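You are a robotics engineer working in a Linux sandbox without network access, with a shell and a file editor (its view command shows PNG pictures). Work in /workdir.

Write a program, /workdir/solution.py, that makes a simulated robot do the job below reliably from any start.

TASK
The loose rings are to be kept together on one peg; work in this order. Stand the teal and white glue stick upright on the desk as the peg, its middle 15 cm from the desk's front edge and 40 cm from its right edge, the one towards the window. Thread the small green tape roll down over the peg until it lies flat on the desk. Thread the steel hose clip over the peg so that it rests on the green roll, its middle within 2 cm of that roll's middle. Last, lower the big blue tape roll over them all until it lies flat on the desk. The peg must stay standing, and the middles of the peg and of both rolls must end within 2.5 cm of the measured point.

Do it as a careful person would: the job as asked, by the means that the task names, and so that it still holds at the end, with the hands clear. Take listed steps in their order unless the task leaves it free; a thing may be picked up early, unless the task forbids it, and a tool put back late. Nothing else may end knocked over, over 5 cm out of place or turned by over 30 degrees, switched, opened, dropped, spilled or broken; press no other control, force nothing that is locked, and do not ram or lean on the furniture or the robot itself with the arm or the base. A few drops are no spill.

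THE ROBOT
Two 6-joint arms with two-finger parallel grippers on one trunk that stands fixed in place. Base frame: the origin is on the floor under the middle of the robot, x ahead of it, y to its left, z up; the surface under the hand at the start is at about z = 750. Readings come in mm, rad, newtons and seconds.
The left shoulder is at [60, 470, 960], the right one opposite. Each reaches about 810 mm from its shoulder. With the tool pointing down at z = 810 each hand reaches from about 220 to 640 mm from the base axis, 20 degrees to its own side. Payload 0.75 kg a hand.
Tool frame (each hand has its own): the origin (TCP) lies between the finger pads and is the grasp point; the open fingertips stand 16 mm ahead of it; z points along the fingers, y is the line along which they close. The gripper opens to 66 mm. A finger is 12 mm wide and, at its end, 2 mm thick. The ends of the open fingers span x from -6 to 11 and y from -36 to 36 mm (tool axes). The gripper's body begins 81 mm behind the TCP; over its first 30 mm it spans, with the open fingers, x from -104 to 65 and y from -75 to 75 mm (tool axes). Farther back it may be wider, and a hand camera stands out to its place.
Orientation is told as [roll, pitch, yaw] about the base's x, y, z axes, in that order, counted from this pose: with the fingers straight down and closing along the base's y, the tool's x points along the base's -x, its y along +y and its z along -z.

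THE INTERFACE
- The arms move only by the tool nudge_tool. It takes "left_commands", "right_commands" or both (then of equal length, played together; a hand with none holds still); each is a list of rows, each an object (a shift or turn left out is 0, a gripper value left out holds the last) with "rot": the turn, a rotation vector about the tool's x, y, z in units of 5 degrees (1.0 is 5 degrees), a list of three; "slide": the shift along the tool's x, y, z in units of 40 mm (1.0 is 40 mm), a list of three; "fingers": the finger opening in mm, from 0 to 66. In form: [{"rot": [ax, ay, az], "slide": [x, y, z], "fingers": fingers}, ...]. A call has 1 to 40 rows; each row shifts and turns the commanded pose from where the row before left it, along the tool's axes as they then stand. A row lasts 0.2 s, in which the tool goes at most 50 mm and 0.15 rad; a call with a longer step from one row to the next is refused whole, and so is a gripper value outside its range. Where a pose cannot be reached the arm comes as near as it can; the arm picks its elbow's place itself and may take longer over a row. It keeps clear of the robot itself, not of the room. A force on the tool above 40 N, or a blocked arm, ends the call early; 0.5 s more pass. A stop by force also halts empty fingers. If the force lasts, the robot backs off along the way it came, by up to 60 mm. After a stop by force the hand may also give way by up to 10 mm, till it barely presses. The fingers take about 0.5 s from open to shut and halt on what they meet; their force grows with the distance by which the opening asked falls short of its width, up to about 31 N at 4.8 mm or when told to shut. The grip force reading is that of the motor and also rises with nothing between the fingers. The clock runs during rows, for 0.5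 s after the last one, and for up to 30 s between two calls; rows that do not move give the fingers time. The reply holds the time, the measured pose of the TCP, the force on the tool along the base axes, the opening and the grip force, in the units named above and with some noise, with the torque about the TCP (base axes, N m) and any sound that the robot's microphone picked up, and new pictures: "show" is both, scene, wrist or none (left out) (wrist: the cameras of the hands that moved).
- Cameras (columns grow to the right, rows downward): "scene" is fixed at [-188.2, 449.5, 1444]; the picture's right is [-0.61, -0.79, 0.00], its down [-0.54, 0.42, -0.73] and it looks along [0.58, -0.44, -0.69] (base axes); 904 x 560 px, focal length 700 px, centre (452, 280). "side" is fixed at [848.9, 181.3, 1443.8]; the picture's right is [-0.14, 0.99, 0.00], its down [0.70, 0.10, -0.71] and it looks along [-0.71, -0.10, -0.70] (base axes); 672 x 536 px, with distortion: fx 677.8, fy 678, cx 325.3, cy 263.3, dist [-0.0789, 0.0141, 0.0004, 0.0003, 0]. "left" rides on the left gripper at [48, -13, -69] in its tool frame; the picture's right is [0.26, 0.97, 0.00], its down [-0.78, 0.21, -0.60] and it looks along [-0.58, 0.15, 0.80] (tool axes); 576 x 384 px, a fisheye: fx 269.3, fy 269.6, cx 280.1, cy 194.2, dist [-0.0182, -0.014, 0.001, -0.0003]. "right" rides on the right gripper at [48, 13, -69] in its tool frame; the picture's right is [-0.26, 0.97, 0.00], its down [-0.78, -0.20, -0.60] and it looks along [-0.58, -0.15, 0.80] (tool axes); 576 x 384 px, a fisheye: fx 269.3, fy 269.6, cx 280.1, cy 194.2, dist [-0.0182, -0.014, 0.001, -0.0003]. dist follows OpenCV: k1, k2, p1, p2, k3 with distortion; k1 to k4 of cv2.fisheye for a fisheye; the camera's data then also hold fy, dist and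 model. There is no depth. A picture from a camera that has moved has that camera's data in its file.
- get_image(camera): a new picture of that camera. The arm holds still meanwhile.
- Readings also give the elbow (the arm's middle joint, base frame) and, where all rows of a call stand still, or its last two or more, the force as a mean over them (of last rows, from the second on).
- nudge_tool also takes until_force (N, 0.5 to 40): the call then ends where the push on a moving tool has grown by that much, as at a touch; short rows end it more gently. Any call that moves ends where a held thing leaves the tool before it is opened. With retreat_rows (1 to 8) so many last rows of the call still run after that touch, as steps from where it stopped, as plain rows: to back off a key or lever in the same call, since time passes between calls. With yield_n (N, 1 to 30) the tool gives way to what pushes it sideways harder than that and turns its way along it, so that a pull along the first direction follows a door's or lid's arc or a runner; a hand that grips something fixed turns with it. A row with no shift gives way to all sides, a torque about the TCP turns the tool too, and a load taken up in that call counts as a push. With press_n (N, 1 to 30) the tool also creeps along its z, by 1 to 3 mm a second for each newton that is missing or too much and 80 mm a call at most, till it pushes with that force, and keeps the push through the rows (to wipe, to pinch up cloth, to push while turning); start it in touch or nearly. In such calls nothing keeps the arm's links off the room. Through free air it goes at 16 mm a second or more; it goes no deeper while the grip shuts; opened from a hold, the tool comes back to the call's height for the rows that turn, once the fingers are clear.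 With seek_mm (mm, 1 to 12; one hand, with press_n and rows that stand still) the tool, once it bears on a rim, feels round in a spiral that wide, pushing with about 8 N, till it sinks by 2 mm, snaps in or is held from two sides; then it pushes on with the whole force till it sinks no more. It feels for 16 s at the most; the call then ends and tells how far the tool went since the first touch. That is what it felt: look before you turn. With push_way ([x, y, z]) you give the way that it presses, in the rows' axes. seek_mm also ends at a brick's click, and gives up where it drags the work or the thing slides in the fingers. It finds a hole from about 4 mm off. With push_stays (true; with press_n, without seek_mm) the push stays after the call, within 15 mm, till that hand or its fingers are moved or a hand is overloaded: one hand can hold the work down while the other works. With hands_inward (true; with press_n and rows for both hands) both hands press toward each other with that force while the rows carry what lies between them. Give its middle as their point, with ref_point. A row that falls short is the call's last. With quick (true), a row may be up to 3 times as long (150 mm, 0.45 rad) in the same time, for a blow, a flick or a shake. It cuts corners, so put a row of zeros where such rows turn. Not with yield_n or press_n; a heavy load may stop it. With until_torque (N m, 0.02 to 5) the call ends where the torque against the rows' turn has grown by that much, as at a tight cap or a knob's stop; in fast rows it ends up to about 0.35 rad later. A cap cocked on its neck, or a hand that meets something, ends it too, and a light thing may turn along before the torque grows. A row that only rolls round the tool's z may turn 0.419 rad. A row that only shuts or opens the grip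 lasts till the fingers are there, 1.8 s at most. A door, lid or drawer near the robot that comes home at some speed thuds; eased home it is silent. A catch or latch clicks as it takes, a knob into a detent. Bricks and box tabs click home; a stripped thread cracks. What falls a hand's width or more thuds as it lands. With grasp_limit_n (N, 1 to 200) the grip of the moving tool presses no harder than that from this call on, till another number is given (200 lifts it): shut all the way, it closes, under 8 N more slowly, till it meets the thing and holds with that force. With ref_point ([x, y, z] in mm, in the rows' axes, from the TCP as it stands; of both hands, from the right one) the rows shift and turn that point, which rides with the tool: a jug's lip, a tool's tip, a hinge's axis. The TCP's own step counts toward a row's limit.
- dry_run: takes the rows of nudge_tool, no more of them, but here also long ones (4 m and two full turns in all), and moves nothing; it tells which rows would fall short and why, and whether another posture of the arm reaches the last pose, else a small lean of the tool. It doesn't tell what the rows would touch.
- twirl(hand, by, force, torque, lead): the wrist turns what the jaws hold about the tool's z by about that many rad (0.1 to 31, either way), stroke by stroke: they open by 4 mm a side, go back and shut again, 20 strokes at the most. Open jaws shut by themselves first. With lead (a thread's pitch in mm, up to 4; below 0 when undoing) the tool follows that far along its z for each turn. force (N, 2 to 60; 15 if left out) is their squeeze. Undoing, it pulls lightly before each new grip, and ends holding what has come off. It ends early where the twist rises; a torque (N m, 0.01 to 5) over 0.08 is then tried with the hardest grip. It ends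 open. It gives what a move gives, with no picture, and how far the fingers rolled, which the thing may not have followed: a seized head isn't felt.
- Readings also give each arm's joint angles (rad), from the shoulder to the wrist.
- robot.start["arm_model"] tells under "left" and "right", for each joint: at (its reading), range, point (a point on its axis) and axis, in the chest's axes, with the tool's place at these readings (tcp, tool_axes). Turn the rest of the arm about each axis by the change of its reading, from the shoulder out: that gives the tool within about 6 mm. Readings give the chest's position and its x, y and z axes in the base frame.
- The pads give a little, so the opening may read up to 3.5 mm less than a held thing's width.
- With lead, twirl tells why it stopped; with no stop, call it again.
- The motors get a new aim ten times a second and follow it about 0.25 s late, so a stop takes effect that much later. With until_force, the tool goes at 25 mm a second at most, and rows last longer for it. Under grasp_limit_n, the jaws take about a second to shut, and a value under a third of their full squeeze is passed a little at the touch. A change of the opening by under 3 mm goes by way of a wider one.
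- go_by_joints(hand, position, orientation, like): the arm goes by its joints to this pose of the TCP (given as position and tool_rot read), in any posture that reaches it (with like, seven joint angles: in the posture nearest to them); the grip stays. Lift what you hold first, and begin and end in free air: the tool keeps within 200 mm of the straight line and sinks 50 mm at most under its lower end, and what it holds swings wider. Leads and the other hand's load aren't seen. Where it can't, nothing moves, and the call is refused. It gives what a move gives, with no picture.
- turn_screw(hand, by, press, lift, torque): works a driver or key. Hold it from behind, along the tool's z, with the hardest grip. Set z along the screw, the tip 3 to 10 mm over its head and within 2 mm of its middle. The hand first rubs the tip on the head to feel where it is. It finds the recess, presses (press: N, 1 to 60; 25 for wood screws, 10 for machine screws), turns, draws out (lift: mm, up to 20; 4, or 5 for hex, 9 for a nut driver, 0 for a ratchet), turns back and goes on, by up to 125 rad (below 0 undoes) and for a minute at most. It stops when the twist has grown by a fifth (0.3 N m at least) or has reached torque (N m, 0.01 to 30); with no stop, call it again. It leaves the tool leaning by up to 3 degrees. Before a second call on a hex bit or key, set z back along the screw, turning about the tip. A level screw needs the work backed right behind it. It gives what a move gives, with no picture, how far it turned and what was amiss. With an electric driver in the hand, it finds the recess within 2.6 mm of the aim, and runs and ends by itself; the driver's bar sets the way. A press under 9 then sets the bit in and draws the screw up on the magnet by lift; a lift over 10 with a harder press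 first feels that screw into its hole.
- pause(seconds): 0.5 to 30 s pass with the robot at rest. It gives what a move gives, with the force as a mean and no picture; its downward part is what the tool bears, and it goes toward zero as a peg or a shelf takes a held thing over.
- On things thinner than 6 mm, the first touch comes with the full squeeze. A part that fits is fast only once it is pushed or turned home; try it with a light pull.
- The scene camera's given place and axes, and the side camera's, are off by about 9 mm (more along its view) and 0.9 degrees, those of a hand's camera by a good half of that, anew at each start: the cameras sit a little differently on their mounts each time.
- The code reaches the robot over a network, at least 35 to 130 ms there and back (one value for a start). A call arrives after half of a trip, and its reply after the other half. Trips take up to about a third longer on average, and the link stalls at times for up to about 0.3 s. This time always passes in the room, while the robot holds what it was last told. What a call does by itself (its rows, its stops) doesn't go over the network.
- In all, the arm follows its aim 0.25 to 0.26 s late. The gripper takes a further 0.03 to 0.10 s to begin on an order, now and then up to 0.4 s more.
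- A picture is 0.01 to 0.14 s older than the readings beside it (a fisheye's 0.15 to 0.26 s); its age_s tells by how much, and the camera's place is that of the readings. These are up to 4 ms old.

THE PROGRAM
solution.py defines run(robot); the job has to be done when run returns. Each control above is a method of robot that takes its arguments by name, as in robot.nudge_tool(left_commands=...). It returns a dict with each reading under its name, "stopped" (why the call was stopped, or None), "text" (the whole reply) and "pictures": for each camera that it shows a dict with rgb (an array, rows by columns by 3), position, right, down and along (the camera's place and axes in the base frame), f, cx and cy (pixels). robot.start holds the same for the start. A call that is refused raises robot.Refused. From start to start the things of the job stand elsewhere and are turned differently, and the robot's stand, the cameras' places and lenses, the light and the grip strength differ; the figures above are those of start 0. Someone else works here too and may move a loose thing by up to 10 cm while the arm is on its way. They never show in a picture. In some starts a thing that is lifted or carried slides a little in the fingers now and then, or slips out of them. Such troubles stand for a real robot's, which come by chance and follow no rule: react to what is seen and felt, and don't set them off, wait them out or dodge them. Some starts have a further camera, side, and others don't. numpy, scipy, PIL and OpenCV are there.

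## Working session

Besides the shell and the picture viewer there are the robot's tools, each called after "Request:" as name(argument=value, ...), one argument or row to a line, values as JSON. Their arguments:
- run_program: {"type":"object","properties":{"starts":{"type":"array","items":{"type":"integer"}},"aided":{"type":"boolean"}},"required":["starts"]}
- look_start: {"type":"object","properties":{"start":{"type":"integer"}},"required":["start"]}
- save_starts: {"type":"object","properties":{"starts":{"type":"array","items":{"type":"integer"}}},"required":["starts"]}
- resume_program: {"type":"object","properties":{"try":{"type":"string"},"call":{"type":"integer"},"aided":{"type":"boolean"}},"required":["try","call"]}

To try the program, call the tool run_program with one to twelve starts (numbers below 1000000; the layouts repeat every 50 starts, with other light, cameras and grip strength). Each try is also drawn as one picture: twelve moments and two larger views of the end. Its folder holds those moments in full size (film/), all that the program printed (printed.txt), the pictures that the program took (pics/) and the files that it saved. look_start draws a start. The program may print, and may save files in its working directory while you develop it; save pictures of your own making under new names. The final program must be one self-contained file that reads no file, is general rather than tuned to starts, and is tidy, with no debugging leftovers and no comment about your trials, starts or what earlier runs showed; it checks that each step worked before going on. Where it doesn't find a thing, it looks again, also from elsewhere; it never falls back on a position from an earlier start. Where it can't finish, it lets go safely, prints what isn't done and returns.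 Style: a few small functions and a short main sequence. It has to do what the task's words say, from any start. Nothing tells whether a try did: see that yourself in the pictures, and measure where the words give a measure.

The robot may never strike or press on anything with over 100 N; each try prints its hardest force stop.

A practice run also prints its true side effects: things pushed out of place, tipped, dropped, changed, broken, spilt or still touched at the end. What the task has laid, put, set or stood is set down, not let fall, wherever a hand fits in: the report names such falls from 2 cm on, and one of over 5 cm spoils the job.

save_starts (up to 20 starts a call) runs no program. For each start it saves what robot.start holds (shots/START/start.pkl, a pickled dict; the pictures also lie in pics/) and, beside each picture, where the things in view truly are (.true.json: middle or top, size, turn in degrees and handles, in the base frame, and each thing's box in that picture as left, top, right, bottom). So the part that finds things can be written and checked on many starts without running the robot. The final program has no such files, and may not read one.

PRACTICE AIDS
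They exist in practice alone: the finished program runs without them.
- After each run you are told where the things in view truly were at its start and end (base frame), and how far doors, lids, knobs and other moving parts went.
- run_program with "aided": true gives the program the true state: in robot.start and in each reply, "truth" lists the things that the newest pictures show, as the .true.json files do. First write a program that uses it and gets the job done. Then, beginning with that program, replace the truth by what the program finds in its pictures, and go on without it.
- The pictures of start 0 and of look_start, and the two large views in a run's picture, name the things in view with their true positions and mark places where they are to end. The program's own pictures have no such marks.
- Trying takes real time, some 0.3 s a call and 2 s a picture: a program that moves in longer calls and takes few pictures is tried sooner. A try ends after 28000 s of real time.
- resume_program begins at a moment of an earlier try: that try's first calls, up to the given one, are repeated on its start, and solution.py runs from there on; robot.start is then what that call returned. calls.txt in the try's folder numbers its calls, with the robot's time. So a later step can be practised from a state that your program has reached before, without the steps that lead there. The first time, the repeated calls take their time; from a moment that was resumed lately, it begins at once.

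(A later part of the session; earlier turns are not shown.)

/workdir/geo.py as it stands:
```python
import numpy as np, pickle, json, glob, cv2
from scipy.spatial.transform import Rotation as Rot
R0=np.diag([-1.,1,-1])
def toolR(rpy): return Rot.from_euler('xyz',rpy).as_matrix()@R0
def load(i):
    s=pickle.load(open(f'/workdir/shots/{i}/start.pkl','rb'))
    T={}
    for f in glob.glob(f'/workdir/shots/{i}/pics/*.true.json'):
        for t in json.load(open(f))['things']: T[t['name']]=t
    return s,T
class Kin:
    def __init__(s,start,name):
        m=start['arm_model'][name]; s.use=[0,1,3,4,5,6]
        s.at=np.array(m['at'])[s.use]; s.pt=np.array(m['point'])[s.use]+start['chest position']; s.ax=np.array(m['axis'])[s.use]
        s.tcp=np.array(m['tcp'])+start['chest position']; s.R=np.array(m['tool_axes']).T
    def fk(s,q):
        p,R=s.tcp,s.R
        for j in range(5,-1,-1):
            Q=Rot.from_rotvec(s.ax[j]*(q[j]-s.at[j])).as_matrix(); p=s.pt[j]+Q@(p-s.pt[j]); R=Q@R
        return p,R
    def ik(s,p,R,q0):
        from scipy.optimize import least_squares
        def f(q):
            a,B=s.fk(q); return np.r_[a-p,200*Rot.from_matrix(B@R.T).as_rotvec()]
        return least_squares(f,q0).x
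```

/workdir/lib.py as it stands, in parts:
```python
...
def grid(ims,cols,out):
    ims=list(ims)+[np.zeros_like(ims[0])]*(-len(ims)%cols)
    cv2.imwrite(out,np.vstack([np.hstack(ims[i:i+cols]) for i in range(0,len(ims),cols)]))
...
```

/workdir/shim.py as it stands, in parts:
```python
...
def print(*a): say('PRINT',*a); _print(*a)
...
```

View /workdir/tmp/a.png

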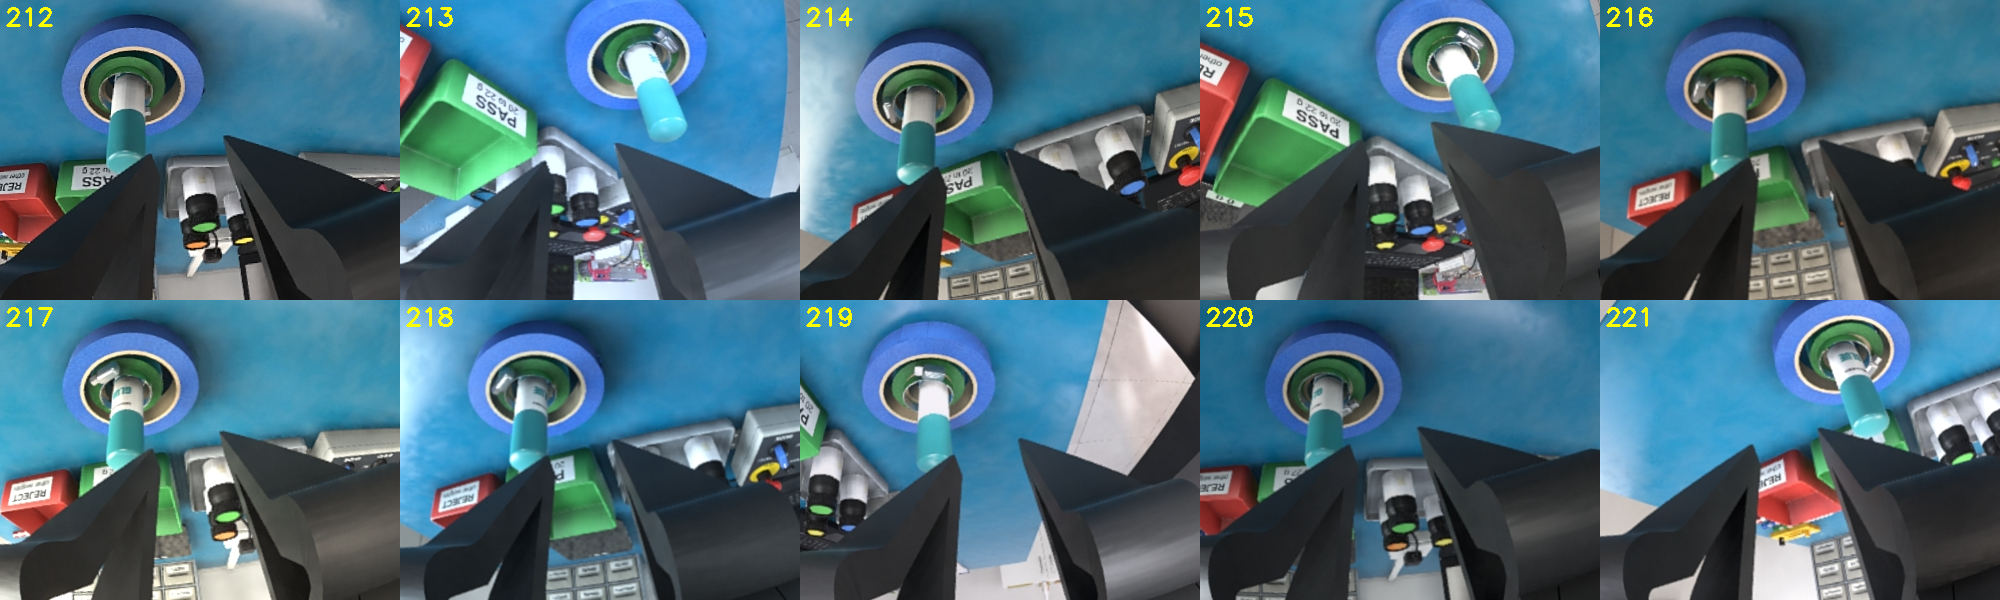

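View /workdir/runs/046_start212/film.png

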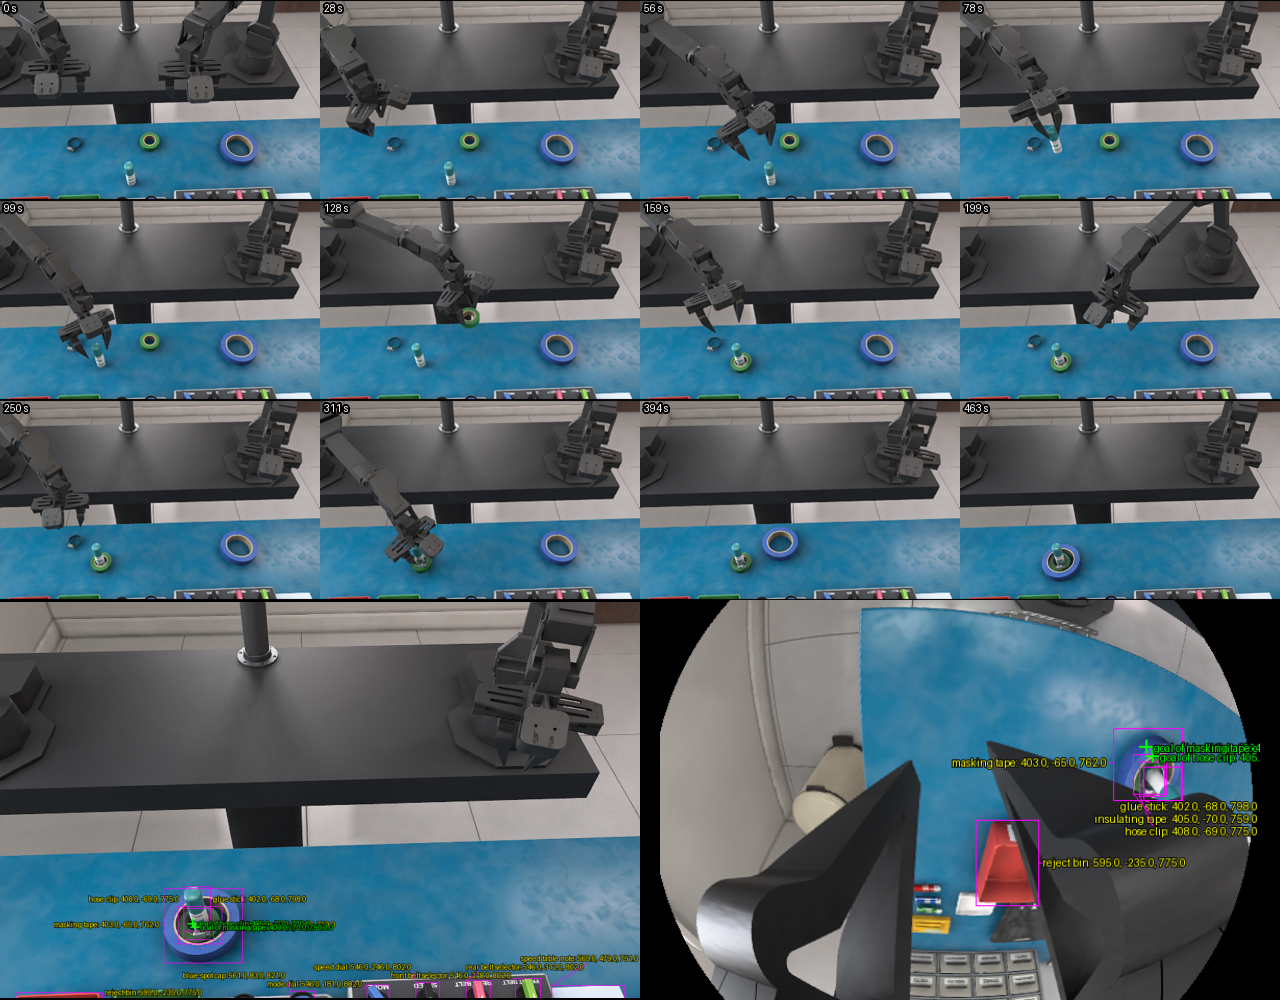

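Request:
run_program(
  starts=[222,223,225,227,228,230,231,234,235,236],
  aided=false,
)

```text
start 222: the program ran to its end; ended at 430 s after 259 calls; force stops 0; side effects: none; picture: runs/047_start222/film.png
truly, at the start (base frame, mm): glue stick middle [456.0, 29.0, 798.0], turned -27.0 degrees; teal desk front strip top [385.0, 400.0, 750.0], turned -90.0 degrees; insulating tape middle [360.0, 86.0, 759.0], turned -164.0 degrees; hose clip middle [338.0, -217.0, 756.0], turned -4.0 degrees; masking tape middle [346.0, 317.0, 762.0], turned -52.0 degrees; blue-spot cap middle [561.0, 83.0, 821.0], turned -90.0 degrees; mode dial middle [546.0, 181.0, 802.0], turned to 0.0 degrees (shut 0.0, open 60.0); green-spot cap middle [561.0, 11.0, 821.0], turned -40.0 degrees; speed dial middle [546.0, 246.0, 802.0], turned to 90.0 degrees (shut 0.0, open 180.0); blue-topped cylinder middle [561.0, 83.0, 789.0], turned -90.0 degrees; green-topped cylinder middle [561.0, 11.0, 789.0], turned -40.0 degrees; emergency stop button middle [608.0, 179.0, 819.0], slid to 0.0 (shut 0.0, open 6.0); pass bin middle [595.0, -105.0, 775.0], turned -90.0 degrees; yellow-spot cap middle [629.0, 83.0, 821.0], turned 10.0 degrees; rear belt selector middle [546.0, 312.0, 802.0], turned to 0.0 degrees (shut -45.0, open 45.0); orange-spot cap middle [629.0, 11.0, 821.0], turned 60.0 degrees
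truly, at the end (base frame, mm): glue stick middle [404.0, -69.0, 798.0], turned -37.0 degrees; teal desk front strip top [385.0, 400.0, 750.0], turned -90.0 degrees; insulating tape middle [407.0, -69.0, 759.0], turned 126.0 degrees; hose clip middle [407.0, -72.0, 775.0], turned -12.0 degrees; masking tape middle [403.0, -71.0, 762.0], turned -64.0 degrees; front belt selector middle [546.0, 378.0, 802.0], turned to 0.0 degrees (shut -45.0, open 45.0); rear belt selector middle [546.0, 312.0, 802.0], turned to 0.0 degrees (shut -45.0, open 45.0); speed dial middle [546.0, 246.0, 802.0], turned to 90.0 degrees (shut 0.0, open 180.0); power switch middle [609.0, 390.0, 796.0], turned to 11.0 degrees (shut -11.0, open 11.0); mode dial middle [546.0, 181.0, 802.0], turned to 0.0 degrees (shut 0.0, open 60.0); speed table note middle [569.0, 479.0, 751.0]; jog button middle [609.0, 265.0, 794.0], slid to -0.0 (shut 0.0, open 3.0); reject bin middle [595.0, -235.0, 775.0], turned -90.0 degrees; reset button middle [609.0, 230.0, 794.0], slid to -0.0 (shut 0.0, open 3.0); emergency stop button middle [608.0, 179.0, 819.0], slid to 0.0 (shut 0.0, open 6.0); blue-spot cap middle [561.0, 83.0, 821.0], turned -90.0 degrees
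truly, parts that move: mode dial turns from 0 (shut) to 60 (open) degrees: 0 at the start, 0 to 0 on the way, 0 at the end; speed dial turns from 0 (shut) to 180 (open) degrees: 90 at the start, 90 to 90 on the way, 90 at the end; emergency stop button slides from 0 (shut) to 6 (open) mm: 0 at the start, 0 to 0 on the way, 0 at the end; rear belt selector turns from -45 (shut) to 45 (open) degrees: 0 at the start, 0 to 0 on the way, 0 at the end; reset button slides from 0 (shut) to 3 (open) mm: -0 at the start, -0 to -0 on the way, -0 at the end; front belt selector turns from -45 (shut) to 45 (open) degrees: 0 at the start, 0 to 0 on the way, 0 at the end; jog button slides from 0 (shut) to 3 (open) mm: -0 at the start, -0 to -0 on the way, -0 at the end; power switch turns from -11 (shut) to 11 (open) degrees: 11 at the start, 11 to 11 on the way, 11 at the end
Trying again: the hose clip is not where it was.
Trying again: the hose clip lies otherwise than planned.
The peg stands with all three rings on it.

start 223: the program ran to its end; ended at 409 s after 266 calls; force stops 0; side effects: none; picture: runs/047_start223/film.png
truly, at the start (base frame, mm): glue stick middle [473.0, 81.0, 798.0], turned -96.0 degrees; teal desk front strip top [435.0, 350.0, 750.0], turned -90.0 degrees; insulating tape middle [356.0, -40.0, 759.0], turned 98.0 degrees; hose clip middle [495.0, -242.0, 756.0], turned -154.0 degrees; masking tape middle [360.0, 189.0, 762.0], turned -124.0 degrees; mode dial middle [596.0, 131.0, 802.0], turned to 0.0 degrees (shut 0.0, open 60.0); blue-spot cap middle [611.0, 33.0, 821.0], turned -90.0 degrees; speed dial middle [596.0, 196.0, 802.0], turned to 90.0 degrees (shut 0.0, open 180.0); green-spot cap middle [611.0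, -39.0, 821.0], turned -40.0 degrees; blue-topped cylinder middle [611.0, 33.0, 789.0], turned -90.0 degrees; green-topped cylinder middle [611.0, -39.0, 789.0], turned -40.0 degrees; emergency stop button middle [658.0, 129.0, 819.0], slid to 0.0 (shut 0.0, open 6.0); rear belt selector middle [596.0, 262.0, 802.0], turned to 0.0 degrees (shut -45.0, open 45.0); pass bin middle [645.0, -155.0, 775.0], turned -90.0 degrees; reject bin middle [645.0, -285.0, 775.0], turned -90.0 degrees; yellow-spot cap middle [679.0, 33.0, 821.0], turned 10.0 degrees
truly, at the end (base frame, mm): glue stick middle [452.0, -119.0, 798.0], turned -96.0 degrees; teal desk front strip top [435.0, 350.0, 750.0], turned -90.0 degrees; insulating tape middle [454.0, -122.0, 759.0], turned 98.0 degrees; hose clip middle [449.0, -121.0, 775.0], turned -85.0 degrees; masking tape middle [455.0, -118.0, 762.0], turned 140.0 degrees; front belt selector middle [596.0, 328.0, 802.0], turned to 0.0 degrees (shut -45.0, open 45.0); rear belt selector middle [596.0, 262.0, 802.0], turned to 0.0 degrees (shut -45.0, open 45.0); speed dial middle [596.0, 196.0, 802.0], turned to 90.0 degrees (shut 0.0, open 180.0); speed table note middle [619.0, 429.0, 751.0]; power switch middle [659.0, 340.0, 796.0], turned to 11.0 degrees (shut -11.0, open 11.0); mode dial middle [596.0, 131.0, 802.0], turned to 0.0 degrees (shut 0.0, open 60.0); reject bin middle [645.0, -285.0, 775.0], turned -90.0 degrees; jog button middle [659.0, 215.0, 794.0], slid to -0.0 (shut 0.0, open 3.0)
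truly, parts that move: mode dial turns from 0 (shut) to 60 (open) degrees: 0 at the start, 0 to 0 on the way, 0 at the end; speed dial turns from 0 (shut) to 180 (open) degrees: 90 at the start, 90 to 90 on the way, 90 at the end; emergency stop button slides from 0 (shut) to 6 (open) mm: 0 at the start, 0 to 0 on the way, 0 at the end; rear belt selector turns from -45 (shut) to 45 (open) degrees: 0 at the start, 0 to 0 on the way, 0 at the end; reset button slides from 0 (shut) to 3 (open) mm: -0 at the start, -0 to -0 on the way, -0 at the end; jog button slides from 0 (shut) to 3 (open) mm: -0 at the start, -0 to -0 on the way, -0 at the end; front belt selector turns from -45 (shut) to 45 (open) degrees: 0 at the start, 0 to 0 on the way, 0 at the end; power switch turns from -11 (shut) to 11 (open) degrees: 11 at the start, 11 to 11 on the way, 11 at the end
Trying again: the blue tape roll lies otherwise than planned.
The peg stands with all three rings on it.

start 225: the program ran to its end; ended at 480 s after 329 calls; force stops 0; side effects: none; picture: runs/047_start225/film.png
truly, at the start (base frame, mm): glue stick middle [488.0, 171.0, 798.0], turned -21.0 degrees; teal desk front strip top [435.0, 450.0, 750.0], turned -90.0 degrees; insulating tape middle [342.0, 91.0, 759.0], turned 174.0 degrees; hose clip middle [364.0, -63.0, 756.0], turned -147.0 degrees; masking tape middle [427.0, 333.0, 762.0], turned -145.0 degrees; mode dial middle [596.0, 231.0, 802.0], turned to 0.0 degrees (shut 0.0, open 60.0); speed dial middle [596.0, 296.0, 802.0], turned to 90.0 degrees (shut 0.0, open 180.0); blue-spot cap middle [611.0, 133.0, 821.0], turned -90.0 degrees; rear belt selector middle [596.0, 362.0, 802.0], turned to 0.0 degrees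 (shut -45.0, open 45.0); blue-topped cylinder middle [611.0, 133.0, 789.0], turned -90.0 degrees; emergency stop button middle [658.0, 229.0, 819.0], slid to 0.0 (shut 0.0, open 6.0); green-spot cap middle [611.0, 61.0, 821.0], turned -40.0 degrees; reset button middle [659.0, 280.0, 794.0], slid to -0.0 (shut 0.0, open 3.0); green-topped cylinder middle [611.0, 61.0, 789.0], turned -40.0 degrees; jog button middle [659.0, 315.0, 794.0], slid to -0.0 (shut 0.0, open 3.0); front belt selector middle [596.0, 428.0, 802.0], turned to 0.0 degrees (shut -45.0, open 45.0)
truly, at the end (base frame, mm): glue stick middle [452.0, -19.0, 798.0], turned -65.0 degrees; teal desk front strip top [435.0, 450.0, 750.0], turned -90.0 degrees; insulating tape middle [452.0, -15.0, 759.0], turned 142.0 degrees; hose clip middle [453.0, -12.0, 775.0], turned 169.0 degrees; masking tape middle [449.0, -14.0, 762.0], turned 156.0 degrees; rear belt selector middle [596.0, 362.0, 802.0], turned to 0.0 degrees (shut -45.0, open 45.0); front belt selector middle [596.0, 428.0, 802.0], turned to 0.0 degrees (shut -45.0, open 45.0); speed dial middle [596.0, 296.0, 802.0], turned to 90.0 degrees (shut 0.0, open 180.0); mode dial middle [596.0, 231.0, 802.0], turned to 0.0 degrees (shut 0.0, open 60.0); power switch middle [659.0, 440.0, 796.0], turned to 11.0 degrees (shut -11.0, open 11.0); jog button middle [659.0, 315.0, 794.0], slid to -0.0 (shut 0.0, open 3.0); reset button middle [659.0, 280.0, 794.0], slid to -0.0 (shut 0.0, open 3.0); speed table note middle [619.0, 529.0, 751.0]; emergency stop button middle [658.0, 229.0, 819.0], slid to 0.0 (shut 0.0, open 6.0); blue-spot cap middle [611.0, 133.0, 821.0], turned -90.0 degrees; blue-topped cylinder middle [611.0, 133.0, 789.0], turned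 -90.0 degrees
truly, parts that move: mode dial turns from 0 (shut) to 60 (open) degrees: 0 at the start, 0 to 0 on the way, 0 at the end; speed dial turns from 0 (shut) to 180 (open) degrees: 90 at the start, 90 to 90 on the way, 90 at the end; rear belt selector turns from -45 (shut) to 45 (open) degrees: 0 at the start, 0 to 0 on the way, 0 at the end; emergency stop button slides from 0 (shut) to 6 (open) mm: 0 at the start, 0 to 0 on the way, 0 at the end; reset button slides from 0 (shut) to 3 (open) mm: -0 at the start, -0 to -0 on the way, -0 at the end; jog button slides from 0 (shut) to 3 (open) mm: -0 at the start, -0 to -0 on the way, -0 at the end; front belt selector turns from -45 (shut) to 45 (open) degrees: 0 at the start, 0 to 0 on the way, 0 at the end; power switch turns from -11 (shut) to 11 (open) degrees: 11 at the start, 11 to 11 on the way, 11 at the end
Trying again: the green tape roll lies otherwise than planned.
The peg stands with all three rings on it.

start 227: the program ran to its end; ended at 411 s after 269 calls; force stops 0; side effects: none; picture: runs/047_start227/film.png
truly, at the start (base frame, mm): glue stick middle [489.0, 241.0, 798.0], turned 116.0 degrees; teal desk front strip top [385.0, 450.0, 750.0], turned -90.0 degrees; insulating tape middle [332.0, 13.0, 759.0], turned -167.0 degrees; hose clip middle [468.0, -203.0, 756.0], turned -160.0 degrees; masking tape middle [355.0, 202.0, 762.0], turned -51.0 degrees; green-spot cap middle [561.0, 61.0, 821.0], turned -40.0 degrees; green-topped cylinder middle [561.0, 61.0, 789.0], turned -40.0 degrees; pass bin middle [595.0, -55.0, 775.0], turned -90.0 degrees; blue-spot cap middle [561.0, 133.0, 821.0], turned -90.0 degrees; reject bin middle [595.0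, -185.0, 775.0], turned -90.0 degrees; orange-spot cap middle [629.0, 61.0, 821.0], turned 60.0 degrees; blue-topped cylinder middle [561.0, 133.0, 789.0], turned -90.0 degrees; orange-topped cylinder middle [629.0, 61.0, 789.0], turned 60.0 degrees; grey test piece tray middle [595.0, 97.0, 759.0], turned -90.0 degrees; yellow-spot cap middle [629.0, 133.0, 821.0], turned 10.0 degrees; front drive wheel middle [641.0, 634.0, 801.0], turned to 0.0 degrees (shut 0.0, open 360.0)
truly, at the end (base frame, mm): glue stick middle [401.0, -18.0, 798.0], turned 46.0 degrees; teal desk front strip top [385.0, 450.0, 750.0], turned -90.0 degrees; insulating tape middle [404.0, -19.0, 759.0], turned -147.0 degrees; hose clip middle [397.0, -22.0, 775.0], turned -70.0 degrees; masking tape middle [402.0, -15.0, 762.0], turned -129.0 degrees; rear belt selector middle [546.0, 362.0, 802.0], turned to 0.0 degrees (shut -45.0, open 45.0); front belt selector middle [546.0, 428.0, 802.0], turned to 0.0 degrees (shut -45.0, open 45.0); speed dial middle [546.0, 296.0, 802.0], turned to 90.0 degrees (shut 0.0, open 180.0); mode dial middle [546.0, 231.0, 802.0], turned to 0.0 degrees (shut 0.0, open 60.0); power switch middle [609.0, 440.0, 796.0], turned to 11.0 degrees (shut -11.0, open 11.0); jog button middle [609.0, 315.0, 794.0], slid to -0.0 (shut 0.0, open 3.0); reset button middle [609.0, 280.0, 794.0], slid to -0.0 (shut 0.0, open 3.0); emergency stop button middle [608.0, 229.0, 819.0], slid to 0.0 (shut 0.0, open 6.0); speed table note middle [569.0, 529.0, 751.0]; blue-spot cap middle [561.0, 133.0, 821.0], turned -90.0 degrees; reject bin middle [595.0, -185.0, 775.0], turned -90.0 degrees
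truly, parts that move: front drive wheel turns from 0 (shut) to 360 (open) degrees: 0 at the start, 0 to 0 on the way, 0 at the end; front belt selector turns from -45 (shut) to 45 (open) degrees: 0 at the start, 0 to 0 on the way, 0 at the end; mode dial turns from 0 (shut) to 60 (open) degrees: 0 at the start, 0 to 0 on the way, 0 at the end; speed dial turns from 0 (shut) to 180 (open) degrees: 90 at the start, 90 to 90 on the way, 90 at the end; rear belt selector turns from -45 (shut) to 45 (open) degrees: 0 at the start, 0 to 0 on the way, 0 at the end; emergency stop button slides from 0 (shut) to 6 (open) mm: 0 at the start, 0 to 0 on the way, 0 at the end; reset button slides from 0 (shut) to 3 (open) mm: -0 at the start, -0 to -0 on the way, -0 at the end; power switch turns from -11 (shut) to 11 (open) degrees: 11 at the start, 11 to 11 on the way, 11 at the end
The peg stands with all three rings on it.

start 228: the program ran to its end; ended at 393 s after 256 calls; force stops 0; side effects: none; picture: runs/047_start228/film.png
truly, at the start (base frame, mm): glue stick middle [433.0, 78.0, 798.0], turned -72.0 degrees; teal desk front strip top [385.0, 450.0, 750.0], turned -90.0 degrees; insulating tape middle [294.0, 156.0, 759.0], turned 60.0 degrees; hose clip middle [302.0, -130.0, 756.0], turned 118.0 degrees; masking tape middle [306.0, 312.0, 762.0], turned 23.0 degrees; speed dial middle [546.0, 296.0, 802.0], turned to 90.0 degrees (shut 0.0, open 180.0); rear belt selector middle [546.0, 362.0, 802.0], turned to 0.0 degrees (shut -45.0, open 45.0); mode dial middle [546.0, 231.0, 802.0], turned to 0.0 degrees (shut 0.0, open 60.0); front belt selector middle [546.0, 428.0, 802.0], turned to 0.0 degrees (shut -45.0, open 45.0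); emergency stop button middle [608.0, 229.0, 819.0], slid to 0.0 (shut 0.0, open 6.0); jog button middle [609.0, 315.0, 794.0], slid to -0.0 (shut 0.0, open 3.0); reset button middle [609.0, 280.0, 794.0], slid to -0.0 (shut 0.0, open 3.0); blue-spot cap middle [561.0, 133.0, 821.0], turned -90.0 degrees; power switch middle [609.0, 440.0, 796.0], turned to 11.0 degrees (shut -11.0, open 11.0); blue-topped cylinder middle [561.0, 133.0, 789.0], turned -90.0 degrees; yellow-spot cap middle [629.0, 133.0, 821.0], turned 10.0 degrees
truly, at the end (base frame, mm): glue stick middle [401.0, -14.0, 798.0], turned -31.0 degrees; teal desk front strip top [385.0, 450.0, 750.0], turned -90.0 degrees; insulating tape middle [399.0, -11.0, 759.0], turned -9.0 degrees; hose clip middle [403.0, -12.0, 775.0], turned 133.0 degrees; masking tape middle [404.0, -15.0, 762.0], turned 70.0 degrees; rear belt selector middle [546.0, 362.0, 802.0], turned to 0.0 degrees (shut -45.0, open 45.0); front belt selector middle [546.0, 428.0, 802.0], turned to 0.0 degrees (shut -45.0, open 45.0); speed dial middle [546.0, 296.0, 802.0], turned to 90.0 degrees (shut 0.0, open 180.0); mode dial middle [546.0, 231.0, 802.0], turned to 0.0 degrees (shut 0.0, open 60.0); power switch middle [609.0, 440.0, 796.0], turned to 11.0 degrees (shut -11.0, open 11.0); jog button middle [609.0, 315.0, 794.0], slid to -0.0 (shut 0.0, open 3.0); reset button middle [609.0, 280.0, 794.0], slid to -0.0 (shut 0.0, open 3.0); emergency stop button middle [608.0, 229.0, 819.0], slid to 0.0 (shut 0.0, open 6.0); speed table note middle [569.0, 529.0, 751.0]; blue-spot cap middle [561.0, 133.0, 821.0], turned -90.0 degrees; reject bin middle [595.0, -185.0, 775.0], turned -90.0 degrees
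truly, parts that move: speed dial turns from 0 (shut) to 180 (open) degrees: 90 at the start, 90 to 90 on the way, 90 at the end; rear belt selector turns from -45 (shut) to 45 (open) degrees: 0 at the start, 0 to 0 on the way, 0 at the end; mode dial turns from 0 (shut) to 60 (open) degrees: 0 at the start, 0 to 0 on the way, 0 at the end; front belt selector turns from -45 (shut) to 45 (open) degrees: 0 at the start, 0 to 0 on the way, 0 at the end; emergency stop button slides from 0 (shut) to 6 (open) mm: 0 at the start, 0 to 0 on the way, 0 at the end; jog button slides from 0 (shut) to 3 (open) mm: -0 at the start, -0 to -0 on the way, -0 at the end; reset button slides from 0 (shut) to 3 (open) mm: -0 at the start, -0 to -0 on the way, -0 at the end; power switch turns from -11 (shut) to 11 (open) degrees: 11 at the start, 11 to 11 on the way, 11 at the end
Trying again: the blue tape roll lies otherwise than planned.
The peg stands with all three rings on it.

start 230: the program ran to its end; ended at 681 s after 416 calls; force stops 0; side effects: none; picture: runs/047_start230/film.png
truly, at the start (base frame, mm): glue stick middle [500.0, 159.0, 798.0], turned 90.0 degrees; teal desk front strip top [435.0, 450.0, 750.0], turned -90.0 degrees; insulating tape middle [359.0, 134.0, 759.0], turned -174.0 degrees; hose clip middle [366.0, -115.0, 756.0], turned 149.0 degrees; masking tape middle [360.0, 293.0, 762.0], turned -117.0 degrees; blue-spot cap middle [611.0, 133.0, 821.0], turned -90.0 degrees; mode dial middle [596.0, 231.0, 802.0], turned to 0.0 degrees (shut 0.0, open 60.0); green-spot cap middle [611.0, 61.0, 821.0], turned -40.0 degrees; speed dial middle [596.0, 296.0, 802.0], turned to 90.0 degrees (shut 0.0, open 180.0); blue-topped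 cylinder middle [611.0, 133.0, 789.0], turned -90.0 degrees; green-topped cylinder middle [611.0, 61.0, 789.0], turned -40.0 degrees; emergency stop button middle [658.0, 229.0, 819.0], slid to 0.0 (shut 0.0, open 6.0); rear belt selector middle [596.0, 362.0, 802.0], turned to 0.0 degrees (shut -45.0, open 45.0); yellow-spot cap middle [679.0, 133.0, 821.0], turned 10.0 degrees; orange-spot cap middle [679.0, 61.0, 821.0], turned 60.0 degrees
truly, at the end (base frame, mm): glue stick middle [453.0, -14.0, 798.0], turned 53.0 degrees; teal desk front strip top [435.0, 450.0, 750.0], turned -90.0 degrees; insulating tape middle [457.0, -15.0, 759.0], turned 176.0 degrees; hose clip middle [458.0, -13.0, 775.0], turned 121.0 degrees; masking tape middle [454.0, -13.0, 762.0], turned -142.0 degrees; rear belt selector middle [596.0, 362.0, 802.0], turned to 0.0 degrees (shut -45.0, open 45.0); front belt selector middle [596.0, 428.0, 802.0], turned to 0.0 degrees (shut -45.0, open 45.0); speed dial middle [596.0, 296.0, 802.0], turned to 90.0 degrees (shut 0.0, open 180.0); mode dial middle [596.0, 231.0, 802.0], turned to 0.0 degrees (shut 0.0, open 60.0); power switch middle [659.0, 440.0, 796.0], turned to 11.0 degrees (shut -11.0, open 11.0); jog button middle [659.0, 315.0, 794.0], slid to -0.0 (shut 0.0, open 3.0); reset button middle [659.0, 280.0, 794.0], slid to -0.0 (shut 0.0, open 3.0); speed table note middle [619.0, 529.0, 751.0]; emergency stop button middle [658.0, 229.0, 819.0], slid to 0.0 (shut 0.0, open 6.0); blue-spot cap middle [611.0, 133.0, 821.0], turned -90.0 degrees
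truly, parts that move: mode dial turns from 0 (shut) to 60 (open) degrees: 0 at the start, 0 to 0 on the way, 0 at the end; speed dial turns from 0 (shut) to 180 (open) degrees: 90 at the start, 90 to 90 on the way, 90 at the end; emergency stop button slides from 0 (shut) to 6 (open) mm: 0 at the start, 0 to 0 on the way, 0 at the end; rear belt selector turns from -45 (shut) to 45 (open) degrees: 0 at the start, 0 to 0 on the way, 0 at the end; reset button slides from 0 (shut) to 3 (open) mm: -0 at the start, -0 to -0 on the way, -0 at the end; front belt selector turns from -45 (shut) to 45 (open) degrees: 0 at the start, 0 to 0 on the way, 0 at the end; jog button slides from 0 (shut) to 3 (open) mm: -0 at the start, -0 to -0 on the way, -0 at the end; power switch turns from -11 (shut) to 11 (open) degrees: 11 at the start, 11 to 11 on the way, 11 at the end
Trying again: the hose clip slipped out of the fingers.
Trying again: the hose clip slipped out of the fingers.
Trying again: the blue tape roll slipped out of the fingers.
Trying again: the blue tape roll slipped out of the fingers.
The peg stands with all three rings on it.

start 231: the program ran to its end; ended at 324 s after 194 calls; force stops 0; side effects: none; picture: runs/047_start231/film.png
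truly, at the start (base frame, mm): glue stick middle [469.0, -15.0, 798.0], turned -131.0 degrees; teal desk front strip top [385.0, 350.0, 750.0], turned -90.0 degrees; insulating tape middle [458.0, 54.0, 759.0], turned -95.0 degrees; hose clip middle [398.0, -286.0, 756.0], turned -34.0 degrees; masking tape middle [316.0, 161.0, 762.0], turned -145.0 degrees; green-spot cap middle [561.0, -39.0, 821.0], turned -40.0 degrees; mode dial middle [546.0, 131.0, 802.0], turned to 0.0 degrees (shut 0.0, open 60.0); blue-spot cap middle [561.0, 33.0, 821.0], turned -90.0 degrees; pass bin middle [595.0, -155.0, 775.0], turned -90.0 degrees; green-topped cylinder middle [561.0, -39.0, 789.0], turned -40.0 degrees; speed dial middle [546.0, 196.0, 802.0], turned to 90.0 degrees (shut 0.0, open 180.0); reject bin middle [595.0, -285.0, 775.0], turned -90.0 degrees; blue-topped cylinder middle [561.0, 33.0, 789.0], turned -90.0 degrees; emergency stop button middle [608.0, 129.0, 819.0], slid to 0.0 (shut 0.0, open 6.0); orange-spot cap middle [629.0, -39.0, 821.0], turned 60.0 degrees; rear belt selector middle [546.0, 262.0, 802.0], turned to 0.0 degrees (shut -45.0, open 45.0)
truly, at the end (base frame, mm): glue stick middle [409.0, -107.0, 798.0], turned -145.0 degrees; teal desk front strip top [385.0, 350.0, 750.0], turned -90.0 degrees; insulating tape middle [408.0, -108.0, 759.0], turned -145.0 degrees; hose clip middle [410.0, -109.0, 775.0], turned 89.0 degrees; masking tape middle [406.0, -111.0, 762.0], turned 146.0 degrees; front belt selector middle [546.0, 328.0, 802.0], turned to 0.0 degrees (shut -45.0, open 45.0); rear belt selector middle [546.0, 262.0, 802.0], turned to 0.0 degrees (shut -45.0, open 45.0); speed dial middle [546.0, 196.0, 802.0], turned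 to 90.0 degrees (shut 0.0, open 180.0); speed table note middle [569.0, 429.0, 751.0]; power switch middle [609.0, 340.0, 796.0], turned to 11.0 degrees (shut -11.0, open 11.0); reject bin middle [595.0, -285.0, 775.0], turned -90.0 degrees; mode dial middle [546.0, 131.0, 802.0], turned to 0.0 degrees (shut 0.0, open 60.0); jog button middle [609.0, 215.0, 794.0], slid to -0.0 (shut 0.0, open 3.0); front drive wheel middle [641.0, 534.0, 801.0], turned to 0.0 degrees (shut 0.0, open 360.0); reset button middle [609.0, 180.0, 794.0], slid to -0.0 (shut 0.0, open 3.0); pass bin middle [595.0, -155.0, 775.0], turned -90.0 degrees
truly, parts that move: mode dial turns from 0 (shut) to 60 (open) degrees: 0 at the start, 0 to 0 on the way, 0 at the end; speed dial turns from 0 (shut) to 180 (open) degrees: 90 at the start, 90 to 90 on the way, 90 at the end; emergency stop button slides from 0 (shut) to 6 (open) mm: 0 at the start, 0 to 0 on the way, 0 at the end; rear belt selector turns from -45 (shut) to 45 (open) degrees: 0 at the start, 0 to 0 on the way, 0 at the end; reset button slides from 0 (shut) to 3 (open) mm: -0 at the start, -0 to -0 on the way, -0 at the end; jog button slides from 0 (shut) to 3 (open) mm: -0 at the start, -0 to -0 on the way, -0 at the end; front belt selector turns from -45 (shut) to 45 (open) degrees: 0 at the start, 0 to 0 on the way, 0 at the end; power switch turns from -11 (shut) to 11 (open) degrees: 11 at the start, 11 to 11 on the way, 11 at the end
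Trying again: the hose clip lies otherwise than planned.
Trying again: the hose clip lies otherwise than planned.
Trying again: the hose clip lies otherwise than planned.
The peg stands with all three rings on it.

start 234: the program ran to its end; ended at 400 s after 246 calls; force stops 0; side effects: none; picture: runs/047_start234/film.png
truly, at the start (base frame, mm): glue stick middle [483.0, -7.0, 798.0], turned 126.0 degrees; teal desk front strip top [385.0, 400.0, 750.0], turned -90.0 degrees; insulating tape middle [312.0, -58.0, 759.0], turned -142.0 degrees; hose clip middle [322.0, -161.0, 756.0], turned -71.0 degrees; masking tape middle [328.0, 207.0, 762.0], turned -75.0 degrees; blue-spot cap middle [561.0, 83.0, 821.0], turned -90.0 degrees; green-spot cap middle [561.0, 11.0, 821.0], turned -40.0 degrees; mode dial middle [546.0, 181.0, 802.0], turned to 0.0 degrees (shut 0.0, open 60.0); reject bin middle [595.0, -235.0, 775.0], turned -90.0 degrees; blue-topped cylinder middle [561.0, 83.0, 789.0], turned -90.0 degrees; pass bin middle [595.0, -105.0, 775.0], turned -90.0 degrees; green-topped cylinder middle [561.0, 11.0, 789.0], turned -40.0 degrees; speed dial middle [546.0, 246.0, 802.0], turned to 90.0 degrees (shut 0.0, open 180.0); emergency stop button middle [608.0, 179.0, 819.0], slid to 0.0 (shut 0.0, open 6.0); yellow-spot cap middle [629.0, 83.0, 821.0], turned 10.0 degrees; orange-spot cap middle [629.0, 11.0, 821.0], turned 60.0 degrees
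truly, at the end (base frame, mm): glue stick middle [403.0, -64.0, 798.0], turned 136.0 degrees; teal desk front strip top [385.0, 400.0, 750.0], turned -90.0 degrees; insulating tape middle [404.0, -64.0, 759.0], turned -120.0 degrees; hose clip middle [400.0, -67.0, 775.0], turned -64.0 degrees; masking tape middle [402.0, -63.0, 762.0], turned -156.0 degrees; front belt selector middle [546.0, 378.0, 802.0], turned to 0.0 degrees (shut -45.0, open 45.0); rear belt selector middle [546.0, 312.0, 802.0], turned to 0.0 degrees (shut -45.0, open 45.0); speed dial middle [546.0, 246.0, 802.0], turned to 90.0 degrees (shut 0.0, open 180.0); power switch middle [609.0, 390.0, 796.0], turned to 11.0 degrees (shut -11.0, open 11.0); mode dial middle [546.0, 181.0, 802.0], turned to 0.0 degrees (shut 0.0, open 60.0); speed table note middle [569.0, 479.0, 751.0]; jog button middle [609.0, 265.0, 794.0], slid to -0.0 (shut 0.0, open 3.0); reject bin middle [595.0, -235.0, 775.0], turned -90.0 degrees; reset button middle [609.0, 230.0, 794.0], slid to -0.0 (shut 0.0, open 3.0); emergency stop button middle [608.0, 179.0, 819.0], slid to 0.0 (shut 0.0, open 6.0); blue-spot cap middle [561.0, 83.0, 821.0], turned -90.0 degrees
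truly, parts that move: mode dial turns from 0 (shut) to 60 (open) degrees: 0 at the start, 0 to 0 on the way, 0 at the end; speed dial turns from 0 (shut) to 180 (open) degrees: 90 at the start, 90 to 90 on the way, 90 at the end; emergency stop button slides from 0 (shut) to 6 (open) mm: 0 at the start, 0 to 0 on the way, 0 at the end; rear belt selector turns from -45 (shut) to 45 (open) degrees: 0 at the start, 0 to 0 on the way, 0 at the end; front belt selector turns from -45 (shut) to 45 (open) degrees: 0 at the start, 0 to 0 on the way, 0 at the end; reset button slides from 0 (shut) to 3 (open) mm: -0 at the start, -0 to -0 on the way, -0 at the end; jog button slides from 0 (shut) to 3 (open) mm: -0 at the start, -0 to -0 on the way, -0 at the end; power switch turns from -11 (shut) to 11 (open) degrees: 11 at the start, 11 to 11 on the way, 11 at the end
Trying again: the green tape roll lies otherwise than planned.
The peg stands with all three rings on it.

start 235: the program ran to its end; ended at 524 s after 328 calls; force stops 0; side effects: none; picture: runs/047_start235/film.png
truly, at the start (base frame, mm): glue stick middle [477.0, -40.0, 798.0], turned 74.0 degrees; teal desk front strip top [385.0, 400.0, 750.0], turned -90.0 degrees; insulating tape middle [317.0, 137.0, 759.0], turned 55.0 degrees; hose clip middle [421.0, -218.0, 756.0], turned -168.0 degrees; masking tape middle [360.0, 353.0, 762.0], turned 22.0 degrees; speed dial middle [546.0, 246.0, 802.0], turned to 90.0 degrees (shut 0.0, open 180.0); rear belt selector middle [546.0, 312.0, 802.0], turned to 0.0 degrees (shut -45.0, open 45.0); mode dial middle [546.0, 181.0, 802.0], turned to 0.0 degrees (shut 0.0, open 60.0); front belt selector middle [546.0, 378.0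, 802.0], turned to 0.0 degrees (shut -45.0, open 45.0); jog button middle [609.0, 265.0, 794.0], slid to -0.0 (shut 0.0, open 3.0); emergency stop button middle [608.0, 179.0, 819.0], slid to 0.0 (shut 0.0, open 6.0); reset button middle [609.0, 230.0, 794.0], slid to -0.0 (shut 0.0, open 3.0); power switch middle [609.0, 390.0, 796.0], turned to 11.0 degrees (shut -11.0, open 11.0); blue-spot cap middle [561.0, 83.0, 821.0], turned -90.0 degrees; reject bin middle [595.0, -235.0, 775.0], turned -90.0 degrees; blue-topped cylinder middle [561.0, 83.0, 789.0], turned -90.0 degrees
truly, at the end (base frame, mm): glue stick middle [402.0, -68.0, 798.0], turned 88.0 degrees; teal desk front strip top [385.0, 400.0, 750.0], turned -90.0 degrees; insulating tape middle [401.0, -64.0, 759.0], turned 44.0 degrees; hose clip middle [401.0, -63.0, 775.0], turned 168.0 degrees; masking tape middle [404.0, -66.0, 762.0], turned 69.0 degrees; front belt selector middle [546.0, 378.0, 802.0], turned to 0.0 degrees (shut -45.0, open 45.0); rear belt selector middle [546.0, 312.0, 802.0], turned to 0.0 degrees (shut -45.0, open 45.0); speed dial middle [546.0, 246.0, 802.0], turned to 90.0 degrees (shut 0.0, open 180.0); power switch middle [609.0, 390.0, 796.0], turned to 11.0 degrees (shut -11.0, open 11.0); mode dial middle [546.0, 181.0, 802.0], turned to 0.0 degrees (shut 0.0, open 60.0); speed table note middle [569.0, 479.0, 751.0]; jog button middle [609.0, 265.0, 794.0], slid to -0.0 (shut 0.0, open 3.0); reject bin middle [595.0, -235.0, 775.0], turned -90.0 degrees; reset button middle [609.0, 230.0, 794.0], slid to -0.0 (shut 0.0, open 3.0); emergency stop button middle [608.0, 179.0, 819.0], slid to 0.0 (shut 0.0, open 6.0); blue-spot cap middle [561.0, 83.0, 821.0],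 turned -90.0 degrees
truly, parts that move: speed dial turns from 0 (shut) to 180 (open) degrees: 90 at the start, 90 to 90 on the way, 90 at the end; rear belt selector turns from -45 (shut) to 45 (open) degrees: 0 at the start, 0 to 0 on the way, 0 at the end; mode dial turns from 0 (shut) to 60 (open) degrees: 0 at the start, 0 to 0 on the way, 0 at the end; front belt selector turns from -45 (shut) to 45 (open) degrees: 0 at the start, 0 to 0 on the way, 0 at the end; jog button slides from 0 (shut) to 3 (open) mm: -0 at the start, -0 to -0 on the way, -0 at the end; emergency stop button slides from 0 (shut) to 6 (open) mm: 0 at the start, 0 to 0 on the way, 0 at the end; reset button slides from 0 (shut) to 3 (open) mm: -0 at the start, -0 to -0 on the way, -0 at the end; power switch turns from -11 (shut) to 11 (open) degrees: 11 at the start, 11 to 11 on the way, 11 at the end
Trying again: the green tape roll slipped out of the fingers.
Trying again: the green tape roll lies otherwise than planned.
Trying again: the green tape roll slipped out of the fingers.
The peg stands with all three rings on it.

start 236: the program ran to its end; ended at 339 s after 211 calls; force stops 0; side effects: none; picture: runs/047_start236/film.png
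truly, at the start (base frame, mm): glue stick middle [408.0, 41.0, 798.0], turned 179.0 degrees; teal desk front strip top [385.0, 350.0, 750.0], turned -90.0 degrees; insulating tape middle [425.0, -52.0, 759.0], turned 37.0 degrees; hose clip middle [407.0, -255.0, 756.0], turned 86.0 degrees; masking tape middle [401.0, 266.0, 762.0], turned -112.0 degrees; mode dial middle [546.0, 131.0, 802.0], turned to 0.0 degrees (shut 0.0, open 60.0); blue-spot cap middle [561.0, 33.0, 821.0], turned -90.0 degrees; speed dial middle [546.0, 196.0, 802.0], turned to 90.0 degrees (shut 0.0, open 180.0); green-spot cap middle [561.0, -39.0, 821.0], turned -40.0 degrees; blue-topped cylinder middle [561.0, 33.0, 789.0], turned -90.0 degrees; rear belt selector middle [546.0, 262.0, 802.0], turned to 0.0 degrees (shut -45.0, open 45.0); emergency stop button middle [608.0, 129.0, 819.0], slid to 0.0 (shut 0.0, open 6.0); reset button middle [609.0, 180.0, 794.0], slid to -0.0 (shut 0.0, open 3.0); green-topped cylinder middle [561.0, -39.0, 789.0], turned -40.0 degrees; pass bin middle [595.0, -155.0, 775.0], turned -90.0 degrees; yellow-spot cap middle [629.0, 33.0, 821.0], turned 10.0 degrees
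truly, at the end (base frame, mm): glue stick middle [402.0, -118.0, 798.0], turned -162.0 degrees; teal desk front strip top [385.0, 350.0, 750.0], turned -90.0 degrees; insulating tape middle [404.0, -120.0, 759.0], turned 36.0 degrees; hose clip middle [408.0, -117.0, 775.0], turned 96.0 degrees; masking tape middle [403.0, -117.0, 762.0], turned 153.0 degrees; front belt selector middle [546.0, 328.0, 802.0], turned to 0.0 degrees (shut -45.0, open 45.0); rear belt selector middle [546.0, 262.0, 802.0], turned to 0.0 degrees (shut -45.0, open 45.0); speed dial middle [546.0, 196.0, 802.0], turned to 90.0 degrees (shut 0.0, open 180.0); speed table note middle [569.0, 429.0, 751.0]; power switch middle [609.0, 340.0, 796.0], turned to 11.0 degrees (shut -11.0, open 11.0); reject bin middle [595.0, -285.0, 775.0], turned -90.0 degrees; mode dial middle [546.0, 131.0, 802.0], turned to 0.0 degrees (shut 0.0, open 60.0); jog button middle [609.0, 215.0, 794.0], slid to -0.0 (shut 0.0, open 3.0); reset button middle [609.0, 180.0, 794.0], slid to -0.0 (shut 0.0, open 3.0); front drive wheel middle [641.0, 534.0, 801.0], turned to 0.0 degrees (shut 0.0, open 360.0); sensor lead middle [634.0, 522.0, 759.0]
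truly, parts that move: mode dial turns from 0 (shut) to 60 (open) degrees: 0 at the start, 0 to 0 on the way, 0 at the end; speed dial turns from 0 (shut) to 180 (open) degrees: 90 at the start, 90 to 90 on the way, 90 at the end; rear belt selector turns from -45 (shut) to 45 (open) degrees: 0 at the start, 0 to 0 on the way, 0 at the end; emergency stop button slides from 0 (shut) to 6 (open) mm: 0 at the start, 0 to 0 on the way, 0 at the end; reset button slides from 0 (shut) to 3 (open) mm: -0 at the start, -0 to -0 on the way, -0 at the end; jog button slides from 0 (shut) to 3 (open) mm: -0 at the start, -0 to -0 on the way, -0 at the end; front belt selector turns from -45 (shut) to 45 (open) degrees: 0 at the start, 0 to 0 on the way, 0 at the end; power switch turns from -11 (shut) to 11 (open) degrees: 11 at the start, 11 to 11 on the way, 11 at the end
Trying again: the green tape roll lies otherwise than planned.
The peg stands with all three rings on it.
```

```bash
cd /workdir; python3 - <<'E'
import glob,cv2,numpy as np
from lib import grid
F=sorted(glob.glob('runs/047_start231/pics/*.png')); F=[f for f in F if '/000_' not in f]; print(len(F))
ims=[]
for f in F[:8]+F[12:13]+F[20:23]:
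    im=cv2.resize(cv2.imread(f),None,fx=.8,fy=.8,interpolation=cv2.INTER_AREA); cv2.putText(im,f.split('/')[-1][:-4],(5,20),0,.6,(0,255,255),2); ims.append(im)
grid(ims,4,'tmp/a.png')
E
```

```text
78
```

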